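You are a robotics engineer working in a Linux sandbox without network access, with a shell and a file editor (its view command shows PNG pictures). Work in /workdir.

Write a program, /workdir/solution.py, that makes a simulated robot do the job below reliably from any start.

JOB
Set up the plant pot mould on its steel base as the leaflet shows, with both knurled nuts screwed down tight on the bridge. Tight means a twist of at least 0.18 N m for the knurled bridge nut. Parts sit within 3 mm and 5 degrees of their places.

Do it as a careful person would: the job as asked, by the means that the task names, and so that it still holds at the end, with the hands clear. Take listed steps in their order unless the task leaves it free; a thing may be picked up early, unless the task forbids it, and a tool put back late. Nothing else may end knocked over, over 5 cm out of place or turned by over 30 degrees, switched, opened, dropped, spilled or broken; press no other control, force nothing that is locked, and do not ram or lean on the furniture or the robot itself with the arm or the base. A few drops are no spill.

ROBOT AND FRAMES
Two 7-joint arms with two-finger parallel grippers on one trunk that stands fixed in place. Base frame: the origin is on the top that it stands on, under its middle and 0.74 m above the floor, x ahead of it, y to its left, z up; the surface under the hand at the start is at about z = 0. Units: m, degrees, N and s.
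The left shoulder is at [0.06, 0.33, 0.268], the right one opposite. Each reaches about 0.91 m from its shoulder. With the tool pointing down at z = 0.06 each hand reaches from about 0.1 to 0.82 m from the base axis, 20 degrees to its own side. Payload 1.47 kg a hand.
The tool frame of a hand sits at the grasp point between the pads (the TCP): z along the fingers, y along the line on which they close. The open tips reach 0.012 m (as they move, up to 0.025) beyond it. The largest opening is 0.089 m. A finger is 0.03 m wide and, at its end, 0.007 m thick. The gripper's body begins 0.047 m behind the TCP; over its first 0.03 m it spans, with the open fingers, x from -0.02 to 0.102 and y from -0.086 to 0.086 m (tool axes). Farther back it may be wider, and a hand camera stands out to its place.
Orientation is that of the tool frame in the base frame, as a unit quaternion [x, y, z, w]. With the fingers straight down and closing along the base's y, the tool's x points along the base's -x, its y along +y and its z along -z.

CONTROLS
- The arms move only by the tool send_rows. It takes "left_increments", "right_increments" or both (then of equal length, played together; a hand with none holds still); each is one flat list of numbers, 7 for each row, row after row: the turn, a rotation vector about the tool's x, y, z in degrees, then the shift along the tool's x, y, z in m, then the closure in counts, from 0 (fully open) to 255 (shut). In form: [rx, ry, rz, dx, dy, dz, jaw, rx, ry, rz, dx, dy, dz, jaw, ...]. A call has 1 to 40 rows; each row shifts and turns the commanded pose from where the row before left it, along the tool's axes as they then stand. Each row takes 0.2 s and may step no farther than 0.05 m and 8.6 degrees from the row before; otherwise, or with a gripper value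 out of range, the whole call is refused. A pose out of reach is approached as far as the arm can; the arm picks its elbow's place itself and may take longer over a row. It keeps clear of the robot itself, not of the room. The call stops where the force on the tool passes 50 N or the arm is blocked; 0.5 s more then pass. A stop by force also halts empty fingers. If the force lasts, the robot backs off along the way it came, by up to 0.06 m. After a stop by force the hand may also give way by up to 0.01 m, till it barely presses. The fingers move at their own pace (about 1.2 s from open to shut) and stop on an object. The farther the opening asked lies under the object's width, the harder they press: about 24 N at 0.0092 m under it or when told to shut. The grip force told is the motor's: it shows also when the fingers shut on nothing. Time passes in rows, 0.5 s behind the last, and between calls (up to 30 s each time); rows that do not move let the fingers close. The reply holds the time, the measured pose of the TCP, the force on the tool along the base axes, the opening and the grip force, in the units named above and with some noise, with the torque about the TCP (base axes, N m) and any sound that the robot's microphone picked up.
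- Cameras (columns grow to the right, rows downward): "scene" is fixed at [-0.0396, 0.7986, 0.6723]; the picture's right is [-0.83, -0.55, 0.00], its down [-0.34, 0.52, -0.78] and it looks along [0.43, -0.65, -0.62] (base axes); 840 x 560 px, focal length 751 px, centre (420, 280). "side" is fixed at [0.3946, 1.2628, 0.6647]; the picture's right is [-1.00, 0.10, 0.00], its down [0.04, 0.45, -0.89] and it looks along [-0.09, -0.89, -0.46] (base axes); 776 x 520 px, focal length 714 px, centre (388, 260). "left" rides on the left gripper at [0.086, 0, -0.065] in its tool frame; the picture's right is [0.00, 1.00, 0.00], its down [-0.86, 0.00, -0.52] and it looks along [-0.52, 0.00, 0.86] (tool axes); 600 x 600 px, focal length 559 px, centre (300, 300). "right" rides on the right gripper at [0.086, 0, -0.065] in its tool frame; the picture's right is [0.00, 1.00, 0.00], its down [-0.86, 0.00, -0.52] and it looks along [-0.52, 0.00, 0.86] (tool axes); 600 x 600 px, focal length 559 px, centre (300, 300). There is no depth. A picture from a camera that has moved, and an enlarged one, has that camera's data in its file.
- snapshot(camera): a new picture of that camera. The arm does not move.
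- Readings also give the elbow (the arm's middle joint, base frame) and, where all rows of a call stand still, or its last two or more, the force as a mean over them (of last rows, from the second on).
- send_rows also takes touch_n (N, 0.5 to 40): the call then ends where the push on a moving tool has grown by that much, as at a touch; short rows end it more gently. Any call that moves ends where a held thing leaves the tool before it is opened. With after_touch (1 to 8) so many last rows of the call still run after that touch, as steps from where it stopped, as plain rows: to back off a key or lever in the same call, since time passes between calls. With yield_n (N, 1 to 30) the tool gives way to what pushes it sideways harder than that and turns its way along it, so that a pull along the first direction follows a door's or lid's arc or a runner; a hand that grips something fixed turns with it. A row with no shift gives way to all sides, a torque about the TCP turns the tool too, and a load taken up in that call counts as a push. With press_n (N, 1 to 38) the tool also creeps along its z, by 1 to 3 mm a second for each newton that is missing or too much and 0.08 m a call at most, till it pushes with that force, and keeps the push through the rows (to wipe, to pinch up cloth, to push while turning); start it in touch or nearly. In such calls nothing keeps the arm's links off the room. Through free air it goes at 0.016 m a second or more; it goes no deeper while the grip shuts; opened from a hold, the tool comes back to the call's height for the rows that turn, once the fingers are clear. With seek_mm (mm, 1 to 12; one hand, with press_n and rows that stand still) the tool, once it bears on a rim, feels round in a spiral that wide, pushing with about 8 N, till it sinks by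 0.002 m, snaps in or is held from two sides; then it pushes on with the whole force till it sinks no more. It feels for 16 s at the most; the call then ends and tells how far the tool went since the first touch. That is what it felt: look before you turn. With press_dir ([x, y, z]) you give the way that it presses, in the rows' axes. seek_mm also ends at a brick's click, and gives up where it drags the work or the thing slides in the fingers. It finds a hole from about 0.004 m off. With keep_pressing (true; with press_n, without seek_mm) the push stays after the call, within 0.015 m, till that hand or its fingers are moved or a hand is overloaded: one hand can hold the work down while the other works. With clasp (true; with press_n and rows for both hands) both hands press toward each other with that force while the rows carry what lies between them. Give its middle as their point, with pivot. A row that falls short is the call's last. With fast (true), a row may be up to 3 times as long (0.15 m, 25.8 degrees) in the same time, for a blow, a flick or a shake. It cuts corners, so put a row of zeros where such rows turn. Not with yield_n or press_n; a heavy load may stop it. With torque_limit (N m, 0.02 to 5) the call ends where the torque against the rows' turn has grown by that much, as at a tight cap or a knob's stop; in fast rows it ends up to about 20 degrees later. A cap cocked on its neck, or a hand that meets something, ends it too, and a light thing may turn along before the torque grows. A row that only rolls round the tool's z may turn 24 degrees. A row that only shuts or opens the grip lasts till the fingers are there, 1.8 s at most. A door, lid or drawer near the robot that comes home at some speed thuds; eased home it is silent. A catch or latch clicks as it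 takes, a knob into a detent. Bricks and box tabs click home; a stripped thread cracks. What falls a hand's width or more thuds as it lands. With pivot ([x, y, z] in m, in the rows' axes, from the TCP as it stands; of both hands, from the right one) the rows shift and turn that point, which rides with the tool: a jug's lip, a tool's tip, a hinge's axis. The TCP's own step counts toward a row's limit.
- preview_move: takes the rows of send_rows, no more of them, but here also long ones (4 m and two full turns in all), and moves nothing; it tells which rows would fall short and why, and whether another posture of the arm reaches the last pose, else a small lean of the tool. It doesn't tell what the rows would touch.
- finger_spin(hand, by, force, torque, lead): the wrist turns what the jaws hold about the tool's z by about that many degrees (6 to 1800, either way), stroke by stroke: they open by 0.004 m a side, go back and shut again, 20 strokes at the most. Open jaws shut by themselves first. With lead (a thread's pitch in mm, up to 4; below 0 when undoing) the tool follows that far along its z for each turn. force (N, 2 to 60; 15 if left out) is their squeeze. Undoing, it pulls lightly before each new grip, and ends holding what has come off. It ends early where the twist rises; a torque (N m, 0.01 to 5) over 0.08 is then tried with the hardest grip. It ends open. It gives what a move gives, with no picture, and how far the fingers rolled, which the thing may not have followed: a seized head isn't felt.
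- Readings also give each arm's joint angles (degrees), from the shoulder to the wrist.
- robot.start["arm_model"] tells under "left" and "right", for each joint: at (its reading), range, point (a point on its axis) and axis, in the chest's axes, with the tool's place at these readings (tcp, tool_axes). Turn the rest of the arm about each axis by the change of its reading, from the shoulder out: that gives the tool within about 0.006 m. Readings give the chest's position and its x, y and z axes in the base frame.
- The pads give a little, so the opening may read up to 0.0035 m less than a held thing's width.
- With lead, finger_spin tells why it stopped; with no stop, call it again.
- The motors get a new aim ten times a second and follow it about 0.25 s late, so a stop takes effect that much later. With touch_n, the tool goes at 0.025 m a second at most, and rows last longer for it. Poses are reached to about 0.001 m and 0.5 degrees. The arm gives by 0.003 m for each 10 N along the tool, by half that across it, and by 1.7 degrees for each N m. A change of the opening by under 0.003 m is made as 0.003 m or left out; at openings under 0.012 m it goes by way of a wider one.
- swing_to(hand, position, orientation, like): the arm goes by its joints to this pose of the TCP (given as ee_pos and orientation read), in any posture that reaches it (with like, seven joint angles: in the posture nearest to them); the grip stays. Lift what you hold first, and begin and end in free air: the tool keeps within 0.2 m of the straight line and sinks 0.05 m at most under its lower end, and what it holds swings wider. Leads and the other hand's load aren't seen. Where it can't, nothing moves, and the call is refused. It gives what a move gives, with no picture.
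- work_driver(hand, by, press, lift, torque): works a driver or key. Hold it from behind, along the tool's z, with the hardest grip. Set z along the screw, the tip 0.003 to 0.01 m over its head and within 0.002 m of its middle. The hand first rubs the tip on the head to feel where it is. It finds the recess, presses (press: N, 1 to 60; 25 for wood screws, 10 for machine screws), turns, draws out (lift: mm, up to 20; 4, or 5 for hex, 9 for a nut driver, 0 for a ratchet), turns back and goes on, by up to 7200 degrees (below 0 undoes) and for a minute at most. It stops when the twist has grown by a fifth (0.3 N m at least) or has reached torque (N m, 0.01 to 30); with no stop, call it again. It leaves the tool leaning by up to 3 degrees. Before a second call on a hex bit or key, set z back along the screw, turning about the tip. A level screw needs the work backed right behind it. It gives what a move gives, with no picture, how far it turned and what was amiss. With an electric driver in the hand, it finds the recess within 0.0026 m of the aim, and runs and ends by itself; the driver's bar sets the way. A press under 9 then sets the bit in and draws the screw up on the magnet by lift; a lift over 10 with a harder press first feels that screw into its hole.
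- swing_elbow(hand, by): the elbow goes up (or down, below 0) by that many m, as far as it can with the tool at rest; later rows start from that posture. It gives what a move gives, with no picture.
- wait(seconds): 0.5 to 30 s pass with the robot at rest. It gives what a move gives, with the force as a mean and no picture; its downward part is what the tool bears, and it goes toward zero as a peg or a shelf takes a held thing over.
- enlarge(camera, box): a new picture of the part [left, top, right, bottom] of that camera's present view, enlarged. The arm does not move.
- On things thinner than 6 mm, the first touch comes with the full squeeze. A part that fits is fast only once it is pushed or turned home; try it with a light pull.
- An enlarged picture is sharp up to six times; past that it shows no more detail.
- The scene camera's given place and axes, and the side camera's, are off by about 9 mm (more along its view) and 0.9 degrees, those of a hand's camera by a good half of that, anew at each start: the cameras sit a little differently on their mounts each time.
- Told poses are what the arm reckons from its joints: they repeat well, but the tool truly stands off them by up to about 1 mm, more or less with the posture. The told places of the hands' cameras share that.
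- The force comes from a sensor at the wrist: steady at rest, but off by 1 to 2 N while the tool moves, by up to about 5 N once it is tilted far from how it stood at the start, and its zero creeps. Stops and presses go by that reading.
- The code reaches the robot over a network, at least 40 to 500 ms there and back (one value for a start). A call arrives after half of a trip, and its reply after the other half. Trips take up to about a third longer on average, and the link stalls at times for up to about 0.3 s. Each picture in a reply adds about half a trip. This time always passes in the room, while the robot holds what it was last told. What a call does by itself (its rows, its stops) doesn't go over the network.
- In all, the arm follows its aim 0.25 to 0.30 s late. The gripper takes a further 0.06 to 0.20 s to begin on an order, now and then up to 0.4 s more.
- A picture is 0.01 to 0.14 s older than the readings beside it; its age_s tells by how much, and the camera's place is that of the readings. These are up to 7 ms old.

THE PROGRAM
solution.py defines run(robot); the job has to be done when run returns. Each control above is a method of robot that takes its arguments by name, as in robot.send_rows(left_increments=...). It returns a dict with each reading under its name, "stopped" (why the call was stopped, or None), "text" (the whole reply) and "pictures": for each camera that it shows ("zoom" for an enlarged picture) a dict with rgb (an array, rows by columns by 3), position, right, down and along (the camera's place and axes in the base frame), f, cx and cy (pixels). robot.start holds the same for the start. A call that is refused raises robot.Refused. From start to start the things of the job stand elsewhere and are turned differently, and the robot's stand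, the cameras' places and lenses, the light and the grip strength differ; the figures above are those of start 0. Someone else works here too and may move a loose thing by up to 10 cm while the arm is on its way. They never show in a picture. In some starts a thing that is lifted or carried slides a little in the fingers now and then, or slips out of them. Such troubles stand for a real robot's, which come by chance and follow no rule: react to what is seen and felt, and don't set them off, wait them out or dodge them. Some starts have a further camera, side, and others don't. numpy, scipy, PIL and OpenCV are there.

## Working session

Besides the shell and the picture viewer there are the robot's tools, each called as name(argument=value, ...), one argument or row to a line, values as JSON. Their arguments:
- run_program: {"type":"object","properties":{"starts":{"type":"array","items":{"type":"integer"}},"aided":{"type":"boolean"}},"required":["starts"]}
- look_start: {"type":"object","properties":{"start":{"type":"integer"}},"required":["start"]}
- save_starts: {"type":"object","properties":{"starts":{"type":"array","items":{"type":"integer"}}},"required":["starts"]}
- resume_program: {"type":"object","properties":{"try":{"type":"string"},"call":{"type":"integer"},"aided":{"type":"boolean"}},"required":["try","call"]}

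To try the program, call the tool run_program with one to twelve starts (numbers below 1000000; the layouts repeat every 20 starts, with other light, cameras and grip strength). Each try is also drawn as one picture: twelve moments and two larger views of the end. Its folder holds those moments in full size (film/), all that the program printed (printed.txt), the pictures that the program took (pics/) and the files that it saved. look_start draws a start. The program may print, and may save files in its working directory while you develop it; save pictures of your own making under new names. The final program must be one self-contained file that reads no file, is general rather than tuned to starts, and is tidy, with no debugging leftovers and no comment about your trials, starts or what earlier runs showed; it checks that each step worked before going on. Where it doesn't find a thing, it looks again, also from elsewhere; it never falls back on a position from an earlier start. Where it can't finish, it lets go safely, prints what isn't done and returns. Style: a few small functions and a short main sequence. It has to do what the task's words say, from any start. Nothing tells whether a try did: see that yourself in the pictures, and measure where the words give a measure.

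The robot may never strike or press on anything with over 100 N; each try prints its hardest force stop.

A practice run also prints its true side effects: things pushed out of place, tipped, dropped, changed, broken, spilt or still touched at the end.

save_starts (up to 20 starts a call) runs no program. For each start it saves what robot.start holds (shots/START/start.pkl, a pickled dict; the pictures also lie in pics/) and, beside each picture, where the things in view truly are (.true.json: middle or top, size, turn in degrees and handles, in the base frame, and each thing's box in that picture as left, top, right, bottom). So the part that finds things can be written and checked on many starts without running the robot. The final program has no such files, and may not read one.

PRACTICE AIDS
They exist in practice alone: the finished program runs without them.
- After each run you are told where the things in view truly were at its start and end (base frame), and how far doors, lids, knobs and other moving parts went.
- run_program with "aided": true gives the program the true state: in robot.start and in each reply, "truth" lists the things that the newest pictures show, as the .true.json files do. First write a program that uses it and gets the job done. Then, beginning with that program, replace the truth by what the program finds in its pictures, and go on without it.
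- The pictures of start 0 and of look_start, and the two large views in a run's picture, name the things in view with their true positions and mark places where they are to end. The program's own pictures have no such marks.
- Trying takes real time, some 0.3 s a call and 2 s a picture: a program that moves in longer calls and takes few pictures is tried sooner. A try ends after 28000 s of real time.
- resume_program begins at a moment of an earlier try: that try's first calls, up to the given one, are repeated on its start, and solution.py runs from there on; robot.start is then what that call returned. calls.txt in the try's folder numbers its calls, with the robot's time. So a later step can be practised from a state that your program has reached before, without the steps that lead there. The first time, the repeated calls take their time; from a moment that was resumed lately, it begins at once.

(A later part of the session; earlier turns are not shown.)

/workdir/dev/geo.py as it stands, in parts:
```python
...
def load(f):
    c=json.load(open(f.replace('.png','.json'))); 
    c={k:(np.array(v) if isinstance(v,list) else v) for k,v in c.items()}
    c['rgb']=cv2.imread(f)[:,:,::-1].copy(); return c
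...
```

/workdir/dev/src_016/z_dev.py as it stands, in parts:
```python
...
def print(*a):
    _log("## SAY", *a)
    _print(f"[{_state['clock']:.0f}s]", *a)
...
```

```bash
cd /workdir && cat src/d_task.py
```

```text
# ---------------------------------------------------------------- the parts

BOARD = 0.009           # the board's thickness
THREAD = 0.007          # how far a nut goes down its stud
ROUND = range(0, 360, 30)


def seat(x, z, yaws):
    """A place on the base, as all the poses that are the same to its part."""
    return [pose((x * MM, 0, z * MM)) @ spin(yaw) for yaw in yaws]


SEATS = {"half": [seat(0, 10, [0]), seat(0, 10, [180])], "collar": [seat(0, 44, (0, 180))],
         "core": [seat(0, 22, ROUND)], "bridge": [seat(0, 88, (0, 180))],
         "nut": [seat(75, 100, ROUND), seat(-75, 100, ROUND)]}

# The offsets from its seat (mm) at which a part's aim is checked on its way in.
WAY_IN = {"half": [(0, 4, 126), (0, 4, 64), (0, 3, 8)], "collar": [(0, 0, 92), (0, 0, 30)],
          "core": [(0, 0, 114), (0, 0, 50), (0, 0, 14)], "bridge": [(0, 35, 48), (0, 0, 27)],
          "nut": [(0, 0, 36), (0, 0, 14)]}


class Thing:
    """What a thing looks like and how it is held: the fingertips' place and gap (mm), and the hand's yaws."""

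    def __init__(self, name, shape, colour, yaws, spot=(0, 0, 0), width=30, holds=(), levels=(BOARD, 0)):
        self.name, self.shape, self.colour, self.yaws = name, shape, colour, yaws
        self.width, self.pose = width * MM, None
        self.levels = list(levels) + [BOARD + seats[0][2, 3] for seats in SEATS.get(name, ())[:1]]
        self.grasps = [pose(np.array(spot) * MM) @ rise(tip_reach(self.width)) @ spin(yaw) @ DOWN for yaw in holds]
        self.opening = min(self.width + 14 * MM, WIDEST)
        self.body = np.random.default_rng(0).permutation(shape.cloud[shape.gaps(shape.cloud) < -0.9 * MM])[:30]

    def keep_way_round(self):
        """From now on, don't look for it with its two ends swapped."""
        yaw = round(turn_of(upright(self.pose))[2])
        self.yaws = range(yaw - 40, yaw + 41, self.yaws.step)


def the_parts():
    """The loose parts in the leaflet's order."""
    def half():
        return Thing("half", half_shape(), "pink", range(0, 360, 10), (0, 20, 36), 58, (90, 270))

    def nut():
        return Thing("nut", nut_shape(), "brass", range(1), (0, 0, 2.5), 28, ROUND, (BOARD, 0, BOARD + 0.1 + THREAD))
    return [half(), half(),
            Thing("collar", collar_shape(), "blue", range(0, 180, 6), (0, 0, 3), 82, (0, 180)),
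            Thing("core", core_shape(), "white", range(1), (0, 0, 48), 16, ROUND),
            Thing("bridge", bridge_shape(), "dark", range(0, 180, 4), (0, 0, 1), 24, (0, 180), (BOARD + 0.01, BOARD, 0)),
            nut(), nut()]


# ---------------------------------------------------------------- the work place

class Bench:
    """The two arms and where everything stands."""

    def __init__(self, robot):
        self.arms = [Arm(robot, "left"), Arm(robot, "right")]
        self.board = Thing("board", board_shape(), "any", range(1))
        self.base = Thing("base", base_shape(), "any", range(0, 180, 4), (0, 0, 11.5), 10, range(45, 360, 90), [BOARD])
        self.loose, self.seats = the_parts(), {name: list(seats) for name, seats in SEATS.items()}
        columns = [((0, 0), 45, 0)] + [(arm.shoulder[:2], 65, 0) for arm in self.arms]
        columns += [(arm.shoulder[:2] - (0, 0.07 * np.sign(arm.shoulder[1])), 50, 210) for arm in self.arms]
        self.robot_body = np.vstack([circle(0, z, r, 32) * MM + (*foot, 0)
                                     for foot, r, low in columns for z in range(low, 350, 20)])

    def others(self, thing):
        return [t for t in [self.base] + self.loose if t is not thing and t.pose is not None]

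    def obstacles(self, thing):
        return np.vstack([apply(t.pose, t.shape.cloud) for t in self.others(thing) + [self.board]] + [self.robot_body])

    def handy(self, T, spare=0.0):
        """Whether T lies well on the board and within the reach of both hands."""
        return T[0, 3] > self.board.pose[0, 3] - 0.125 + spare and all(
            0.255 + spare < arm.radius(T) < 0.61 - spare for arm in self.arms)

    def free_spot(self, thing, T, suits):
        """The spot on the board nearest to T that suits and leaves the thing room; a handy one if there is any."""
        obstacles = self.obstacles(thing)
        spots = [pose(apply(self.board.pose, shift) - T[:3, 3]) @ upright(T) for shift in grid((0.12, 0.3), 0.01)]
        for spot in sorted(spots, key=lambda spot: distance(spot, T) + (not self.handy(spot, 0.01))):
            if thing.shape.gaps(apply(inv(spot), obstacles)).min() > 0.012 and suits(spot):
                return spot
        raise Trouble(f"there is no room for the {thing.name}")

    def park(self, arm, room_for=None):
        """Stand an arm aside: the left one turns outward unless the other has to come close to its foot."""
        outward = arm.side == "left" and (room_for is None or arm.radius(room_for) > 0.29)
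        T = arm.over(0.37, 35, 0.33) if outward else arm.over(0.45 if arm.side == "left" else 0.37, 0, 0.33)
        if distance(arm.aim, T) > 0.01:
            arm.lift()
            arm.swing(T)

    def go_to(self, arm, T):
        """Bring a hand to a pose that is clear of everything, with the other arm out of its way."""
        self.park(self.arms[arm is self.arms[0]], T)
        arm.lift()
        (arm.carry if arm.load else arm.swing)(T)

    def burden(self, arm, T, thing, rolls=(0,)):
        """How awkward it is to hold a thing at the tool pose T and roll it; infinite where it can't be done."""
        joints = arm.posture(T) if 0.21 < arm.radius(T) < 0.675 else None
        if joints is None or joints[6] + max(rolls) > 172 or arm.posture(at_height(T, TRAVEL)) is None:
            return np.inf
        around = apply(inv(T), self.obstacles(thing))
        around = around[norm(around[:, :2], axis=1) < 0.13]
        room = min(hand_shape(thing.opening).gaps(apply(spin(-roll), around)).min(initial=1) for roll in rolls)
        squeeze = np.inf if room < MM else 4 * max(0, 1 - room / 0.012)
        return ((arm.radius(T) - 0.42) / 0.2) ** 2 + (joints[6] / 140) ** 4 + squeeze

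    def best_seat(self, arm, part, grasp):
        """The least awkward free seat for a part held like this: (burden, pose on the base)."""
        rolls = (0, 45, 90) if part.name == "nut" else (0,)
        return min(((self.burden(arm, self.base.pose @ T @ grasp, part, rolls), T)
                    for seats in self.seats[part.name] for T in seats), key=lambda option: option[0])

    def nearest_seat(self, part):
        """The number of the free seat that a part lies nearest to, that seat, and the part's pose in it."""
        return min(((n, T, inv(self.base.pose @ T) @ part.pose) for n, seats in enumerate(self.seats[part.name])
                    for T in seats), key=lambda option: norm(option[2] - np.eye(4)))


# ---------------------------------------------------------------- finding things

CLEAR, PLAUSIBLE = 0.33, 0.27      # how well a thing has to suit a view: anywhere, and where it is expected
WORK_PLACE = np.array([(0.34, 0.1), (0.2, 0.5)])      # its middle, and how far it extends either way
GLANCES = (0, 40, -40)  # turns of the hand for one look at the work place after another


def overview(bench, arm, turn):
    """Pictures of this arm's side of the work place."""
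    for y in (0.42, 0.18) if arm.side == "left" else (-0.15, 0.06):
        bench.go_to(arm, pose((0.47, y, 0.33)) @ spin(180 + turn) @ DOWN)
        if arm.closure and not arm.load:
            arm.set_gap(WIDEST)
        yield arm.look()


def find(bench, thing, views, middle, reach, guesses=()):
    """Search the views for a thing within reach of a point and at the guessed poses; tells whether it is there."""
    others = bench.others(thing)
    found = [(rating, T, view) for view in views for rating, T in scan(view, thing, middle, reach)
             if rating > 0.4 and all(distance(T, other.pose) > 0.027 for other in others)]
    found = leading(found, 6)
    found += [(0.6, T, view) for T in guesses for view in views if view.shows(apply(T, thing.body)).all()]
    tried = [(*settle(view, thing, T, others), rating) for rating, T, view in found]
    quality, T, _ = max(tried, key=lambda t: t[0] * t[2], default=(0, None, 0))
    if quality > CLEAR:
        thing.pose = T
    return quality > CLEAR


def locate(bench, view, thing):
    """Bring a thing's pose up to date."""
    quality, T = settle(view, thing, thing.pose, bench.others(thing))
    if quality < PLAUSIBLE:
        raise Trouble(f"the {thing.name} isn't where it was")
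    thing.pose = T


def calibrate(bench, arm):
    """Learn how a camera truly sits: seen from three sides, a part's mean place lies on the tool's axis."""
    part = the_parts()[0]
    part.levels = [BOARD + z * MM for z in (0, -5, 5, -10, 10, -15, 15)]      # its distance is not known yet
    if not any(find(bench, part, [view], np.array((0.33, view.tool[1, 3])), 0.24)
               for turn in GLANCES for view in overview(bench, arm, turn)):
        raise Trouble(f"the {arm.side} camera sees no mould half")
    middle = arm.facing(part.pose, 0.25)
    seen, true, views = [], [], []
    for height, yaws in ((0.3, (-120, 0, 120)), (0.15, (120, 0, -120))):
        for yaw in yaws:
            bench.park(bench.arms[arm is bench.arms[0]], middle)
            arm.swing(at_height(middle @ spin(yaw), height))
            view = arm.look()
            if not find(bench, part, [view], middle[:2, 3], 0.05):
                raise Trouble("the half isn't where it was")
            for _ in range(2):
                part.pose = fit([view], part.shape, part.pose, [20, 20, 20, 1, 1, 5])[0]
            part.keep_way_round()
            views.append(view)
            seen.append((inv(view.camera) @ part.pose)[:3, 3])
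        centre = (*np.mean([view.tool[:2, 3] for view in views[-3:]], axis=0), BOARD)
        true += [apply(inv(view.frame), centre) for view in views[-3:]]
    seen_means, true_means = (np.reshape(points, (2, 3, 3)).mean(1) for points in (seen, true))
    axis = np.cross(*((far - near) / norm(far - near) for far, near in (seen_means, true_means)))
    mount = pose(true_means[1], np.degrees(axis)) @ pose(-seen_means[1])
    places = np.array([apply(view.frame @ mount, point) for view, point in zip(views, seen)])
    if np.ptp(places[:, :2], axis=0).max() > 2.5 * MM:
        raise Trouble(f"the {arm.side} camera's pictures disagree")
    arm.mount, arm.calibrated = mount, True


def survey(bench):
    """Find the board, the base and all loose parts but a held one; looks again from elsewhere where need be."""
    rounds = ([view for arm in bench.arms for view in overview(bench, arm, turn)] for turn in GLANCES)
    views, board, base = next(rounds), bench.board, bench.base
    poses = [pose((*WORK_PLACE[0], BOARD)) @ spin(a) for a in range(-6, 7, 2)]
    T = best_of(views, board, poses, grid((0.08, 0.2), 0.008), 0.008)[1]
    board.pose = fit(views, board.shape, T, [10, 10, 1, 0.1, 0.1, 2], reach=8 * MM)[0]
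    for part in bench.loose:
        part.pose = None
    for thing in [base] + [part for part in bench.loose if all(part is not arm.load for arm in bench.arms)]:
        guesses = [base.pose @ seats[0] for seats in bench.seats[thing.name]] if thing is bench.loose[0] else []
        while not find(bench, thing, views, *WORK_PLACE, guesses):
            more = next(rounds, None)
            if not more:
                raise Trouble(f"the {thing.name} can't be seen")
            views += more
    base.keep_way_round()


# ---------------------------------------------------------------- handling the parts

def choose_grasp(bench, part):
    """The arm and grasp that suit both picking a part up and, if there is one such, seating it."""
    options = []
    for arm in bench.arms:
        seating = None
        for grasp in part.grasps:
            picking = bench.burden(arm, part.pose @ grasp, part)
            if picking < np.inf and part is not bench.base and (seating is None or len(part.yaws) > 1):
                seating = min(bench.best_seat(arm, part, grasp)[0], 100)
            options.append((picking + (seating or 0), arm, grasp))
    burden, arm, grasp = min(options, key=lambda option: option[0])
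    if burden == np.inf:
        raise Trouble(f"no hand can get at the {part.name}")
    return arm, grasp


def reach_for(bench, part, arm, grasp):
    """Bring the open fingers round a part, looking at it on the way."""
    bench.go_to(arm, arm.clear(part.pose @ grasp))
    arm.set_gap(part.opening)
    for height in (apply(part.pose, part.shape.cloud)[:, 2].max() + 0.035, None):
        locate(bench, arm.look(), part)
        T = upright(part.pose) @ grasp
        if arm.lower(at_height(T, height) if height else T) > 2 * MM:
            raise Trouble(f"the hand met something on its way to the {part.name}")


def put_down(bench, arm):
    """Stand the held part on the board."""
    part, grasp = arm.load, arm.grasp
    spot = bench.free_spot(part, arm.taken_at, lambda T: bench.burden(arm, T @ grasp, part) < 4)
    bench.go_to(arm, arm.clear(spot @ grasp))
    if arm.lower(spot @ rise(-6 * MM) @ grasp, touch=5) > 12 * MM:
        survey(bench)
        raise Trouble(f"something is in the way of putting the {part.name} down")
    arm.release()
    part.pose = spot


def draw_base_near(bench):
    """Slide the empty base by its pin toward where it stands firmly on the board and both hands reach it.

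    It goes along the board's edge first, then across it, and stays where it catches on that edge.
    """
    base, obstacles = bench.base, bench.obstacles(bench.base)

    def legs(T):
        return np.diag((T - base.pose)[:3, 3])[1::-1]

    def open_way(T):
        shifts = np.cumsum([(0, 0, 0), *np.repeat(legs(T) / 5, 5, axis=0)], axis=0)
        gaps = [base.shape.gaps(apply(inv(pose(shift) @ base.pose), obstacles)).min() for shift in shifts]
        return min(gaps) > min(0.005, gaps[0] - MM)
    goal = bench.free_spot(base, base.pose, open_way)
    arm, grasp = choose_grasp(bench, base)
    reach_for(bench, base, arm, grasp)
    arm.set_gap(0)
    for leg in legs(goal):
        arm.lower(pose(leg) @ arm.aim, step=0.005, touch=20)
    arm.release()


def take_aim(bench, arm):
    """See how the held part lies in the fingers and where the base is."""
    view = arm.look()
    arm.grasp = in_hand(view, arm.load, arm.grasp, [bench.base])
    arm.load.pose = view.tool @ inv(arm.grasp)
    locate(bench, view, bench.base)


def thread_catches(arm):
    """Give the held nut a first turn under a light push; tells whether it then holds against a pull."""
    arm.move(arm.aim @ inv(arm.grasp) @ spin(-90) @ arm.grasp, press_n=4)
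    start = arm.pose
    arm.move(rise(5 * MM) @ arm.aim, step=MM, touch_n=5)
    return distance(start, arm.pose) < 2 * MM


def insert(bench, arm, nudge):
    """One try at bringing the held part into a seat, aiming off by the nudge (mm); tells whether it went in."""
    part = arm.load
    burden, seat = bench.best_seat(arm, part, arm.grasp)
    if burden == np.inf:
        raise Trouble(f"the {part.name} has to be taken another way")

    def tool_at(offset):
        return bench.base.pose @ seat @ pose(np.array(offset) * MM) @ arm.grasp
    bench.go_to(arm, tool_at(WAY_IN[part.name][0]))
    for offset in WAY_IN[part.name][1:]:
        take_aim(bench, arm)
        if arm.lower(tool_at(offset)):
            return False
    take_aim(bench, arm)
    arm.lower(tool_at((*nudge, offset[2] - 2)))
    arm.lower(tool_at((*nudge, -5)), step=0.002, touch=6)
    if part.name == "nut":
        return thread_catches(arm)
    home = tool_at((0, 0, 2.5))[2, 3]
    if arm.pose[2, 3] > home:
        arm.move(arm.aim, press_n=10, seek_mm=3)
    return arm.pose[2, 3] < home


def carry_over(bench, part):
    """Pick a part up and leave it in a seat; returns the arm."""
    arm, grasp = choose_grasp(bench, part)
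    reach_for(bench, part, arm, grasp)
    arm.take(part, grasp)
    if not any(insert(bench, arm, nudge) for nudge in ((0, 0), (0, 0), (1.5, 0), (-1.5, 0), (0, 1.5), (0, -1.5))):
        raise Trouble(f"the {part.name} doesn't go in")
    arm.release()
    return arm


def screw_down(bench, nut):
    """Spin a started nut down till it is tight; returns the arm."""
    holds = [(arm, arm.facing(nut.pose @ nut.grasps[0])) for arm in bench.arms]
    arm, T = min(holds, key=lambda hold: bench.burden(*hold, nut, (0, 45, 90, 135)))
    reach_for(bench, nut, arm, inv(upright(nut.pose)) @ T)
    for _ in range(3):
        reply = arm.read(arm.robot.finger_spin(hand=arm.side, by=1200, force=15, torque=0.3, lead=1.25))
        arm.aim = arm.pose
        if "rose to the torque" in reply["text"]:
            arm.release()
            nut.pose = at_height(nut.pose, nut.levels[-1])
            return arm
        if reply["stopped"]:
            break
    raise Trouble("the nut doesn't come tight")


def mount(bench, part):
    """Put a part in its place on the base, and see that it sits there."""
    if part.name != "nut" or distance(bench.nearest_seat(part)[2], np.eye(4)) > THREAD + 4 * MM:
        arm = carry_over(bench, part)
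    if part.name == "nut":
        arm = screw_down(bench, part)
    view = arm.look()
    locate(bench, view, bench.base)
    locate(bench, view, part)
    number, seat, error = bench.nearest_seat(part)
    if distance(error, np.eye(4)) > 2.5 * MM or tilt_of(error) > 4:
        raise Trouble(f"the {part.name} doesn't sit right")
    bench.base.shape.join(part.shape, seat)
    bench.loose.remove(part)
    del bench.seats[part.name][number]


def empty_hands(bench):
    for arm in bench.arms:
        if arm.load:
            put_down(bench, arm)


def get_ready(bench):
    """From any state: the cameras known, the hands empty, everything found and the base at a good place."""
    for arm in bench.arms:
        if not arm.calibrated:
            calibrate(bench, arm)
    empty_hands(bench)
    survey(bench)
    if len(bench.seats["half"]) == 2 and not bench.handy(bench.base.pose):
        draw_base_near(bench)
        survey(bench)


def run(robot):
    bench = Bench(robot)
    for _ in range(12):
        try:
            get_ready(bench)
            while bench.loose:
                mount(bench, bench.loose[0])
            break
        except Trouble as why:
            print(f"Looking again: {why}.")
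    try:
        empty_hands(bench)
        for arm in bench.arms:
            bench.park(arm)
    except Trouble as why:
        print(f"The hands aren't clear: {why}.")
    print("Not done: " + ", ".join(part.name for part in bench.loose) if bench.loose else "The mould is set up.")
```

```bash
cd /workdir && cat src/z_dev.py; cat dev/resume.py; cat dev/exp.py; cat dev/off.py
```

```text
# ---- dev logging
import pickle as _pk, time as _time, functools as _ft
np.set_printoptions(precision=2, suppress=True, linewidth=200)
_LOG = open("log.txt", "w")
_state = {"n": 0, "clock": 0, "t0": _time.time(), "calls": 0}
_print = print
def _log(*a):
    _print(f"[{_state['clock']:.0f}s {_time.time() - _state['t0']:.0f}r]", *a, file=_LOG, flush=True)
def print(*a):
    _log("## SAY", *a)
    _print(f"[{_state['clock']:.0f}s]", *a)
_K = np.array([1000, 1000, 1000, 1, 1, 1])
def _f(T):
    u = upright(T)
    return f"{(T[:3, 3] * 1000).round(1)} yaw {turn_of(u)[2]:.1f} tilt {turn_of(T @ inv(u))[:2].round(2)}"
_vi = View.__init__
def _vinit(self, picture, arm):
    _vi(self, picture, arm); _state["n"] += 1; self.n = _state["n"]; self.rgb = picture["rgb"]; self.im = self.rgb[:, :, ::-1].copy(); self.k = 0
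    _log(f"view {self.n} {arm.side} tool {_f(arm.pose @ DOWN)} gap {arm.gap * 1000:.1f}")
    _pk.dump(dict(picture={k: v for k, v in picture.items() if k != "rgb"}, png=cv2.imencode(".png", self.im)[1], tool=arm.pose, gap=arm.gap, side=arm.side, mount=arm.mount), open(f"v{self.n:03d}.pkl", "wb"))
    cv2.imwrite(f"v{self.n:03d}.jpg", self.im)
View.__init__ = _vinit
_FITS = []
def _mark(v, thing, T, others, **more):
    P, off, w, _ = v.matches(thing.shape, T, MM, others)
    col = [(0, 255, 0), (0, 255, 255), (255, 255, 0), (255, 0, 255)][v.k % 4]; v.k += 1
    for u, wi in zip(v.pixels(P), w):
        cv2.circle(v.im, tuple((u * 16).round().astype(int)), 20, col if wi > 0.2 else (0, 0, 255), -1, cv2.LINE_AA, 4)
    cv2.imwrite(f"v{v.n:03d}.jpg", v.im)
    _FITS.append(dict(view=v.n, name=thing.name, T=T, others=[(o.name, o.pose) for o in others], solids=len(thing.shape.solids), **more))
    _pk.dump(_FITS, open("fits.pkl", "wb"))
_fit = fit
def fit(views, shape, expected, leeway, others=(), reach=2 * MM, pivot=np.eye(4)):
    T, share = _fit(views, shape, expected, leeway, others, reach, pivot)
    _log(f"      fit v{views[-1].n} {_f(T)} share {share:.2f} moved {twist_of(inv(expected) @ T) * _K}")
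    return T, share
_settle = settle
def settle(view, thing, T, others):
    q, U = _settle(view, thing, T, others)
    _log(f"   settle v{view.n} {thing.name} q {q:.2f} {_f(U)} by {(twist_of(inv(T) @ U) * _K).round(1)}")
    if q > 0.25: _mark(view, thing, U, others, expected=T, q=q)
    return q, U
_find = find
def find(bench, thing, *a):
    r = _find(bench, thing, *a)
    _log("#  find", thing.name, _f(thing.pose) if r else "NOT FOUND")
    return r
_in_hand = in_hand
def in_hand(view, part, grasp, others):
    g = _in_hand(view, part, grasp, others)
    _log("#  hold", f"v{view.n}", part.name, (twist_of(g @ inv(_state.get("nominal", grasp))) * _K).round(1), "in tool", (twist_of(inv(g) @ _state.get("nominal", grasp)) * _K).round(1))
    _mark(view, part, view.tool @ inv(g), others, expected=view.tool @ inv(grasp), held=True)
    return g
_take = Arm.take
def _tk(self, part, grasp):
    _state["nominal"] = grasp; _log("## take", part.name, self.side); _take(self, part, grasp)
Arm.take = _tk
_insert = insert
def insert(bench, arm, nudge):
    r = _insert(bench, arm, nudge)
    arm.load.pose = arm.pose @ inv(arm.grasp)
    _log("## in", arm.load.name, r, nudge, (twist_of(bench.nearest_seat(arm.load)[2]) * _K).round(1))
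    if not r: _print("insert failed", arm.load.name, nudge)
    return r
_ns = Bench.nearest_seat
def _nsw(self, part):
    r = _ns(self, part)
    if distance(r[2], np.eye(4)) < 0.02: _log("#  seat error", part.name, (twist_of(r[2]) * _K).round(1))
    return r
Bench.nearest_seat = _nsw
_cal = calibrate
def calibrate(bench, arm):
    m = arm.mount; _cal(bench, arm); _log("## mount", arm.side, (twist_of(inv(m) @ arm.mount) * _K).round(2))
_read = Arm.read
def _rd(self, reply):
    _state["clock"] = reply["clock"]; s = self.side
    T = pose(reply[s + "_ee_pos"]); T[:3, :3] = Rotation.from_quat(reply[s + "_orientation"]).as_matrix()
    extra = [l for l in reply["text"].splitlines() if not l.startswith(("clock", "left_", "right_", "chest")) and "joints allow" not in l]
    _log(f"  {s} at {_f(T @ DOWN)} F {np.array(reply[s + '_contact_force'])} gap {reply[s + '_finger_gap'] * 1000:.1f} J {np.round(reply[s + '_joint angles']).astype(int).tolist()} {str(extra)[:300] if extra else ''}")
    return _read(self, reply)
Arm.read = _rd


def resumed(robot, folder, mounted=0):
    """dev: a Bench for a resumed run"""
    import glob
    first = _pk.load(open("/workdir/shots/0/start.pkl", "rb"))
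    now = dict(robot.start)
    for k in ("arm_model", "pictures"):
        robot.start[k] = first[k]
    bench = Bench(robot)
    for f in sorted(glob.glob(f"/workdir/runs/{folder}/v*.pkl"))[:19]:
        d = _pk.load(open(f, "rb"))
        bench.arms[d["side"] == "right"].mount = d["mount"]
    for arm in bench.arms:
        arm.calibrated = True
        arm.closure = round(255 * (1 - arm.gap / WIDEST))
    if mounted:
        F = _pk.load(open(f"/workdir/runs/{folder}/fits.pkl", "rb"))
        last, k = {}, 0
        for f in F:
            if f.get("held"): continue
            while f["name"] == "base" and len(bench.base.shape.solids) < f["solids"] and k < mounted:
                part = bench.loose[0]; k += 1
                bench.base.pose, part.pose = last["base"], last[part.name]
                number, seat, error = bench.nearest_seat(part)
                bench.base.shape.join(part.shape, seat)
                bench.loose.remove(part)
                del bench.seats[part.name][number]
            if f["name"] == "base" or f["T"][2, 3] > (0.05 if f["name"] == "bridge" else 0.015): last[f["name"]] = f["T"]
        bench.base.pose = last["base"]
        bench.base.keep_way_round()
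    return bench


def resumed(robot, folder, mounted=0):
    """dev: a Bench for a resumed run"""
    import glob
    first = _pk.load(open("/workdir/shots/0/start.pkl", "rb"))
    now = dict(robot.start)
    for k in ("arm_model", "pictures"):
        robot.start[k] = first[k]
    bench = Bench(robot)
    for f in sorted(glob.glob(f"/workdir/runs/{folder}/v*.pkl"))[:19]:
        d = _pk.load(open(f, "rb"))
        bench.arms[d["side"] == "right"].mount = d["mount"]
    for arm in bench.arms:
        arm.calibrated = True
        arm.closure = round(255 * (1 - arm.gap / WIDEST))
    if mounted:
        F = _pk.load(open(f"/workdir/runs/{folder}/fits.pkl", "rb"))
        last, k = {}, 0
        for f in F:
            if f.get("held"): continue
            while f["name"] == "base" and len(bench.base.shape.solids) < f["solids"] and k < mounted:
                part = bench.loose[0]; k += 1
                bench.base.pose, part.pose = last["base"], last[part.name]
                number, seat, error = bench.nearest_seat(part)
                bench.base.shape.join(part.shape, seat)
                bench.loose.remove(part)
                del bench.seats[part.name][number]
            if f["name"] == "base" or f["T"][2, 3] > (0.05 if f["name"] == "bridge" else 0.015): last[f["name"]] = f["T"]
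        bench.base.pose = last["base"]
        bench.base.keep_way_round()
    return bench


def drop(bench, part, turn, height):
    arm, grasp = choose_grasp(bench, part)
    reach_for(bench, part, arm, grasp)
    arm.take(part, grasp)
    arm.lift()
    T = arm.aim @ pose(turn=turn)
    arm.move(T)
    low = apply(T @ inv(grasp), part.shape.cloud)[:, 2].min()
    arm.lower(rise(BOARD + height - low) @ T)
    arm.load = None
    arm.set_gap(min(WIDEST, arm.gap + 0.03))
    arm.move(rise(0.06) @ arm.aim)
    arm.lift()


def run(robot):
    bench = resumed(robot, "023_start12")
    survey(bench)
    h1, h2, collar, core, bridge, n1, n2 = bench.loose
    for part, turn, height in ((h1, (0, -55, 0), 0.02), (h2, (50, 0, 0), 0.07), (bridge, (55, 0, 0), 0.05), (core, (0, 0, 0), 0.08), (n1, (0, 0, 0), 0.1)):
        try:
            drop(bench, part, turn, height)
        except Trouble as why:
            _print(why)
    seen = {}
    for arm in bench.arms:
        for view in overview(bench, arm, 0):
            for t in robot.snapshot(camera=arm.side)["truth"]:
                seen[t["name"], tuple(t["centre"])] = t
    for t in seen.values():
        _print(_state["n"] + 1, t)
        if any(k in t["name"] for k in ("base", "board", "leaflet", "collar")): continue
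        T = pose(t["centre"])
        arm = min(bench.arms, key=lambda arm: abs(arm.radius(T) - 0.42))
        middle = arm.facing(T, 0.25)
        bench.go_to(arm, at_height(middle @ spin(-120), 0.25))
        arm.set_gap(WIDEST)
        for height, yaws in ((0.25, (-120, 0, 120)), (0.15, (120, 0, -120))):
            for yaw in yaws:
                arm.swing(at_height(middle @ spin(yaw), height))
                arm.look()
"""offline helpers"""
import sys,json,glob,time,pickle,numpy as np,cv2
sys.path.insert(0,'/workdir/dev')
from geo import load
for f in ('a_geometry','b_vision','c_arm','d_task'): exec(open(f'/workdir/src/{f}.py').read())
np.set_printoptions(precision=2,suppress=True,linewidth=200)
K=np.array([1000,1000,1000,1,1,1])
CAM=pose((0.0863,0,-0.0637),(0,-31.15,0))@spin(90)
class FakeArm:
    def __init__(s): s.mount=pose(CAM[:3,3]@CAM[:3,:3]); s.gap=0.0888
def view_of(f,arm=None,gap=0.0888):
    if f.endswith('.pkl'):
        d=pickle.load(open(f,'rb')); p=dict(d['picture'],rgb=cv2.imdecode(d['png'],1)[:,:,::-1].copy())
        if arm is None: arm=FakeArm(); arm.mount=d['mount']
        arm.pose,arm.gap,arm.side=d['tool'],d['gap'],d['side']
    else:
        p=load(f); arm=arm or FakeArm(); arm.gap=gap
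        T=pose(p['position']); T[:3,:3]=Rotation.from_matrix(np.c_[p['right'],p['down'],p['along']]).as_matrix()
        arm.pose=T@inv(CAM)
    v=View(p,arm); v.rgb=p['rgb']; return v
def truth(start):
    out={}
    for f in glob.glob(f'/workdir/shots/{start%20}/pics/*.true.json'):
        for t in json.load(open(f))['things']: out[(t['name'],tuple(t['centre']))]=t
    return list(out.values())
def draw(v,shape,T,k=1,im=None,others=(),crop=None,gamma=0.7):
    im=cv2.resize((255*(v.rgb[:,:,::-1]/255.)**gamma).astype(np.uint8),None,fx=k,fy=k,interpolation=cv2.INTER_CUBIC) if im is None else im
    P,off,w,_=v.matches(shape,T,MM,others); uv=(v.pixels(P)+0.5)*k-0.5
    for u,wi in zip(uv,w): cv2.circle(im,tuple((u*16).round().astype(int)),20,(0,255,0) if wi>0.2 else (0,0,255),-1,cv2.LINE_AA,4)
    if crop:
        u=((uv.min(0)+uv.max(0))/2).astype(int); h=crop//2
        im=np.pad(im,((h,h),(h,h),(0,0)))[u[1]:u[1]+crop,u[0]:u[0]+crop].copy()
    return im
def sheet(tiles,cols):
    tiles=list(tiles)
    while len(tiles)%cols: tiles.append(tiles[0]*0)
    cv2.imwrite('/workdir/dev/a.png',np.vstack([np.hstack(tiles[i:i+cols]) for i in range(0,len(tiles),cols)]))
def origin(t):
    T=pose((*t['centre'][:2],t['foot_top_z'][0]))@spin(t['yaw'])
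    return T@pose((0,-0.018,0)) if 'half' in t['name'] else T
def show(T):
    u=upright(T); return f"{(T[:3,3]*1000).round(1)} yaw {turn_of(u)[2]:.1f} tilt {turn_of(T@inv(u))[:2].round(2)}"
```

```bash
cd /workdir && ls runs/ | tail -20 && grep -n "SAY\|#  find base\|#  find nut\|## take" runs/023_start38/log.txt | cut -c1-220 | head -70
```

```text
016_start16
016_start18
016_start4
016_start9
017_start18
018_start4
019_start18
020_start18
021_start18
022_start18
023_start12
023_start13
023_start14
023_start15
023_start17
023_start38
024_start14
025_start14
026_start14
027_start12
248:[109s 153r] #  find base [177.7 239.2   8.7] yaw 92.4 tilt [-0.31  0.09]
350:[109s 183r] #  find nut [333.3  26.8   9. ] yaw -0.0 tilt [0.   0.05]
360:[109s 184r] #  find nut [378.2 -26.3   9. ] yaw 0.0 tilt [-0.01  0.04]
416:[200s 258r] #  find base [187.8 148.6   8.8] yaw 97.9 tilt [-0.31  0.08]
533:[200s 281r] #  find nut [333.8  26.2   9. ] yaw 0.0 tilt [-0.    0.03]
543:[200s 281r] #  find nut [378.7 -26.8   9. ] yaw 0.0 tilt [-0.02  0.03]
559:[250s 305r] ## take half right
621:[300s 350r] ## take half right
684:[357s 399r] ## take collar left
737:[408s 440r] ## take core right
800:[464s 484r] ## take bridge right
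838:[491s 518r] ## SAY Looking again: the left arm can't swing to [0.36 0.54 0.33]: it found no way there; nothing moved.
874:[516s 553r] #  find base [187.3 152.9   9. ] yaw 96.8 tilt [ 0.15 -0.44]
902:[516s 554r] #  find nut [333.4  26.4   9. ] yaw -0.0 tilt [-0.01  0.03]
912:[516s 555r] #  find nut [378.3 -26.8   9. ] yaw 0.0 tilt [-0.03  0.02]
927:[557s 575r] ## take nut right
941:[567s 587r] ## SAY Looking again: the base isn't where it was.
983:[608s 636r] #  find base [187.9 152.7   9.1] yaw 97.0 tilt [ 0.01 -0.5 ]
1011:[608s 638r] #  find nut [328.9  26.1   9. ] yaw -0.0 tilt [-0.02  0.03]
1021:[608s 638r] #  find nut [378.6 -26.6   9. ] yaw 0.0 tilt [-0.02  0.03]
1036:[651s 660r] ## take nut right
1050:[662s 673r] ## SAY Looking again: the base isn't where it was.
1092:[703s 722r] #  find base [187.8 152.9   9.1] yaw 96.8 tilt [ 0.16 -0.46]
1120:[703s 723r] #  find nut [329.6  27.4   9. ] yaw -0.0 tilt [-0.01  0.01]
1130:[703s 724r] #  find nut [378.7 -26.6   9. ] yaw 0.0 tilt [-0.01  0.  ]
1145:[747s 745r] ## take nut right
1159:[758s 758r] ## SAY Looking again: the base isn't where it was.
1201:[796s 805r] #  find base [187.8 148.8   9.1] yaw 97.8 tilt [-0.18 -0.42]
1229:[796s 806r] #  find nut [378.8 -26.5   9. ] yaw 0.0 tilt [-0.03  0.02]
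1242:[796s 806r] #  find nut [330.3  26.5   9. ] yaw 0.0 tilt [0.   0.04]
1257:[840s 825r] ## take nut right
1271:[852s 838r] ## SAY Looking again: the base isn't where it was.
1313:[893s 883r] #  find base [187.6 148.7   9. ] yaw 98.1 tilt [-0.27 -0.47]
1341:[893s 884r] #  find nut [329.9  26.6   9. ] yaw -0.0 tilt [-0.01 -0.01]
1351:[893s 885r] #  find nut [380.7 -22.3   9. ] yaw 0.0 tilt [-0.01  0.02]
1366:[936s 906r] ## take nut right
1420:[1119s 1068r] ## SAY Looking again: the base isn't where it was.
1456:[1141s 1097r] #  find base [187.4 148.7   9.1] yaw 98.0 tilt [-0.16 -0.52]
1475:[1141s 1097r] #  find nut [380.9 -22.2   9. ] yaw 0.0 tilt [-0.01  0.02]
1476:[1141s 1098r] #  find nut NOT FOUND
1491:[1179s 1116r] #  find nut NOT FOUND
1506:[1200s 1128r] #  find nut NOT FOUND
1507:[1200s 1128r] ## SAY Looking again: the nut can't be seen.
1541:[1222s 1159r] #  find base [187.3 148.8   9.2] yaw 97.8 tilt [-0.08 -0.52]
1560:[1222s 1159r] #  find nut [380.9 -22.7   9. ] yaw 0.0 tilt [-0.02  0.02]
1561:[1222s 1160r] #  find nut NOT FOUND
1576:[1259s 1178r] #  find nut NOT FOUND
1591:[1281s 1191r] #  find nut NOT FOUND
1592:[1281s 1191r] ## SAY Looking again: the nut can't be seen.
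1626:[1301s 1220r] #  find base [187.1 149.2   9.2] yaw 97.5 tilt [-0.07 -0.47]
1645:[1301s 1221r] #  find nut [381.  -22.2   9. ] yaw 0.0 tilt [-0.03  0.01]
1646:[1301s 1221r] #  find nut NOT FOUND
1661:[1340s 1239r] #  find nut NOT FOUND
1676:[1363s 1252r] #  find nut NOT FOUND
1677:[1363s 1252r] ## SAY Looking again: the nut can't be seen.
1711:[1385s 1280r] #  find base [187.6 149.2   9.1] yaw 97.6 tilt [ 0.02 -0.48]
1730:[1385s 1281r] #  find nut [380.7 -22.5   9. ] yaw 0.0 tilt [-0.02  0.04]
1731:[1385s 1281r] #  find nut NOT FOUND
1746:[1423s 1300r] #  find nut NOT FOUND
1761:[1444s 1312r] #  find nut NOT FOUND
1762:[1444s 1312r] ## SAY Looking again: the nut can't be seen.
1796:[1464s 1340r] #  find base [187.7 153.    9.1] yaw 96.7 tilt [ 0.25 -0.55]
1815:[1464s 1341r] #  find nut [381.  -22.3   9. ] yaw 0.0 tilt [-0.01  0.04]
1816:[1464s 1341r] #  find nut NOT FOUND
1831:[1499s 1360r] #  find nut NOT FOUND
1846:[1520s 1373r] #  find nut NOT FOUND
1847:[1520s 1373r] ## SAY Looking again: the nut can't be seen.
1881:[1541s 1403r] #  find base [187.3 148.8   9.3] yaw 97.6 tilt [-0.02 -0.47]
1900:[1541s 1404r] #  find nut [380.7 -22.4   9. ] yaw -0.0 tilt [-0.02  0.03]
1901:[1541s 1404r] #  find nut NOT FOUND
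```

```bash
cd /workdir && cat dev/t6.py; cat dev/t14.py; python3 - <<'E'
import pickle,numpy as np
s=pickle.load(open('shots/0/start.pkl','rb'))
m=s['arm_model']['left']
np.set_printoptions(precision=3,suppress=True)
for k,v in m.items(): print(k,np.array(v))
E
```

```text
from off import *
import off
def main(s):
    fs=sorted(glob.glob(f'/workdir/runs/007_start{s}/pics/0[01][1-9]*_*.png'))
    views=[view_of(f) for f in fs]
    st=pickle.load(open(f'/workdir/shots/{s}/start.pkl','rb'))
    class R: start=st
    b=Bench(R); ts=truth(s)
    off.overview=lambda bench,arm,turn: views if (arm.side=='left' and turn==0) else []
    log=[]; old=off.__dict__.setdefault('_s',off.settle)
    def settle(v,th,T,o):
        r=old(v,th,T,o); log.append((th,r)); return r
    off.settle=settle
    t0=time.time()
    try: survey(b)
    except Trouble as e: print(e)
    out=[]
    for th in [b.base]+b.loose:
        if th.pose is None: continue
        good=[r[0] for t,r in log if t is th and distance(r[1],th.pose)<0.015]
        tr=[origin(t) for t in ts if th.name in t['name'].split()[-1]]
        bad=[r[0] for t,r in log if t is th and min(distance(r[1],T) for T in tr)>0.02]
        out.append(f"{th.name} {max(good):.2f}/{max(bad,default=0):.2f} e{min(distance(th.pose,T) for T in tr)*1000:.0f} z{th.pose[2,3]*1000:.0f}")
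    print(s,'board',((b.board.pose[:2,3]-[t['centre'][:2] for t in ts if 'board' in t['name']][0])*1000).round(),f'{time.time()-t0:.0f}s',' | '.join(out),flush=True)
from multiprocessing import Pool
Pool(2).map(main,range(12),1)
from off import *
sets={'up1':('027_start12',(46,47,48),(0.373,-0.056)),'up2':('027_start12',(52,53,54),(0.397,-0.213)),'flip':('024_start14',(5,6,7),(0.460,0.0305))}
tiles=[]
for k,(r,ns,xy) in sets.items():
    views=[view_of(f'/workdir/runs/{r}/v{n:03d}.pkl') for n in ns]
    T,sh=fit(views,nut_shape(),pose((*xy,BOARD)),[3,3,3,3,3,1],reach=3*MM)
    print(k,show(T),sh)
    for name,z,rr in (('rim',12,14),('cham',14,12.8),('hole',13.3,4.2),('hole2',14,5.2),('low',2.6,14)):
        s=Shape(); s.solids=nut_shape().solids if name=='low' else [np.array([[0,0,1,1.]])]; s.ring(0,z,rr,32)
        U,sh=fit(views,s,T,[.3,.3,2,.1,.1,.1],reach=1.2*MM)
        res=np.concatenate([v.matches(s,U,MM,[])[1]*(1 if 1 else 0) for v in views]); w=np.concatenate([v.matches(s,U,MM,[])[2] for v in views])
        print('  ',name,'z %.2f'%((U[2,3]-BOARD)*1000+z),'share %.2f'%sh,'mean w %.2f'%w.mean(),'radial px %.2f'%np.average(res,weights=w+1e-9))
    for v in views:
        u=v.pixels(apply(T,[(0,0,0.007)]))[0].astype(int)
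        tiles.append(cv2.resize(v.rgb[u[1]-50:u[1]+50,u[0]-50:u[0]+50,::-1],None,fx=4,fy=4,interpolation=cv2.INTER_CUBIC))
sheet(tiles,3)
at [  42.25  -13.64   -3.98  112.63   -0.95   81.08 -141.42]
range [[-175.  175.]
 [-116.  118.]
 [-175.  175.]
 [  -3.  181.]
 [-175.  175.]
 [ -95.  178.]
 [-175.  175.]]
point [[0.06  0.33  0.   ]
 [0.06  0.33  0.   ]
 [0.009 0.377 0.285]
 [0.049 0.345 0.297]
 [0.324 0.128 0.32 ]
 [0.324 0.128 0.32 ]
 [0.383 0.08  0.223]]
axis [[ 0.     0.    -1.   ]
 [ 0.672  0.74   0.   ]
 [ 0.175 -0.159 -0.972]
 [ 0.621  0.784 -0.016]
 [-0.773  0.615  0.157]
 [ 0.623  0.782  0.   ]
 [ 0.001 -0.001  1.   ]]
slides [False False False False False False False]
tcp [0.383 0.081 0.073]
tool_axes [[-1.    -0.001  0.001]
 [-0.001  1.     0.001]
 [-0.001  0.001 -1.   ]]
```

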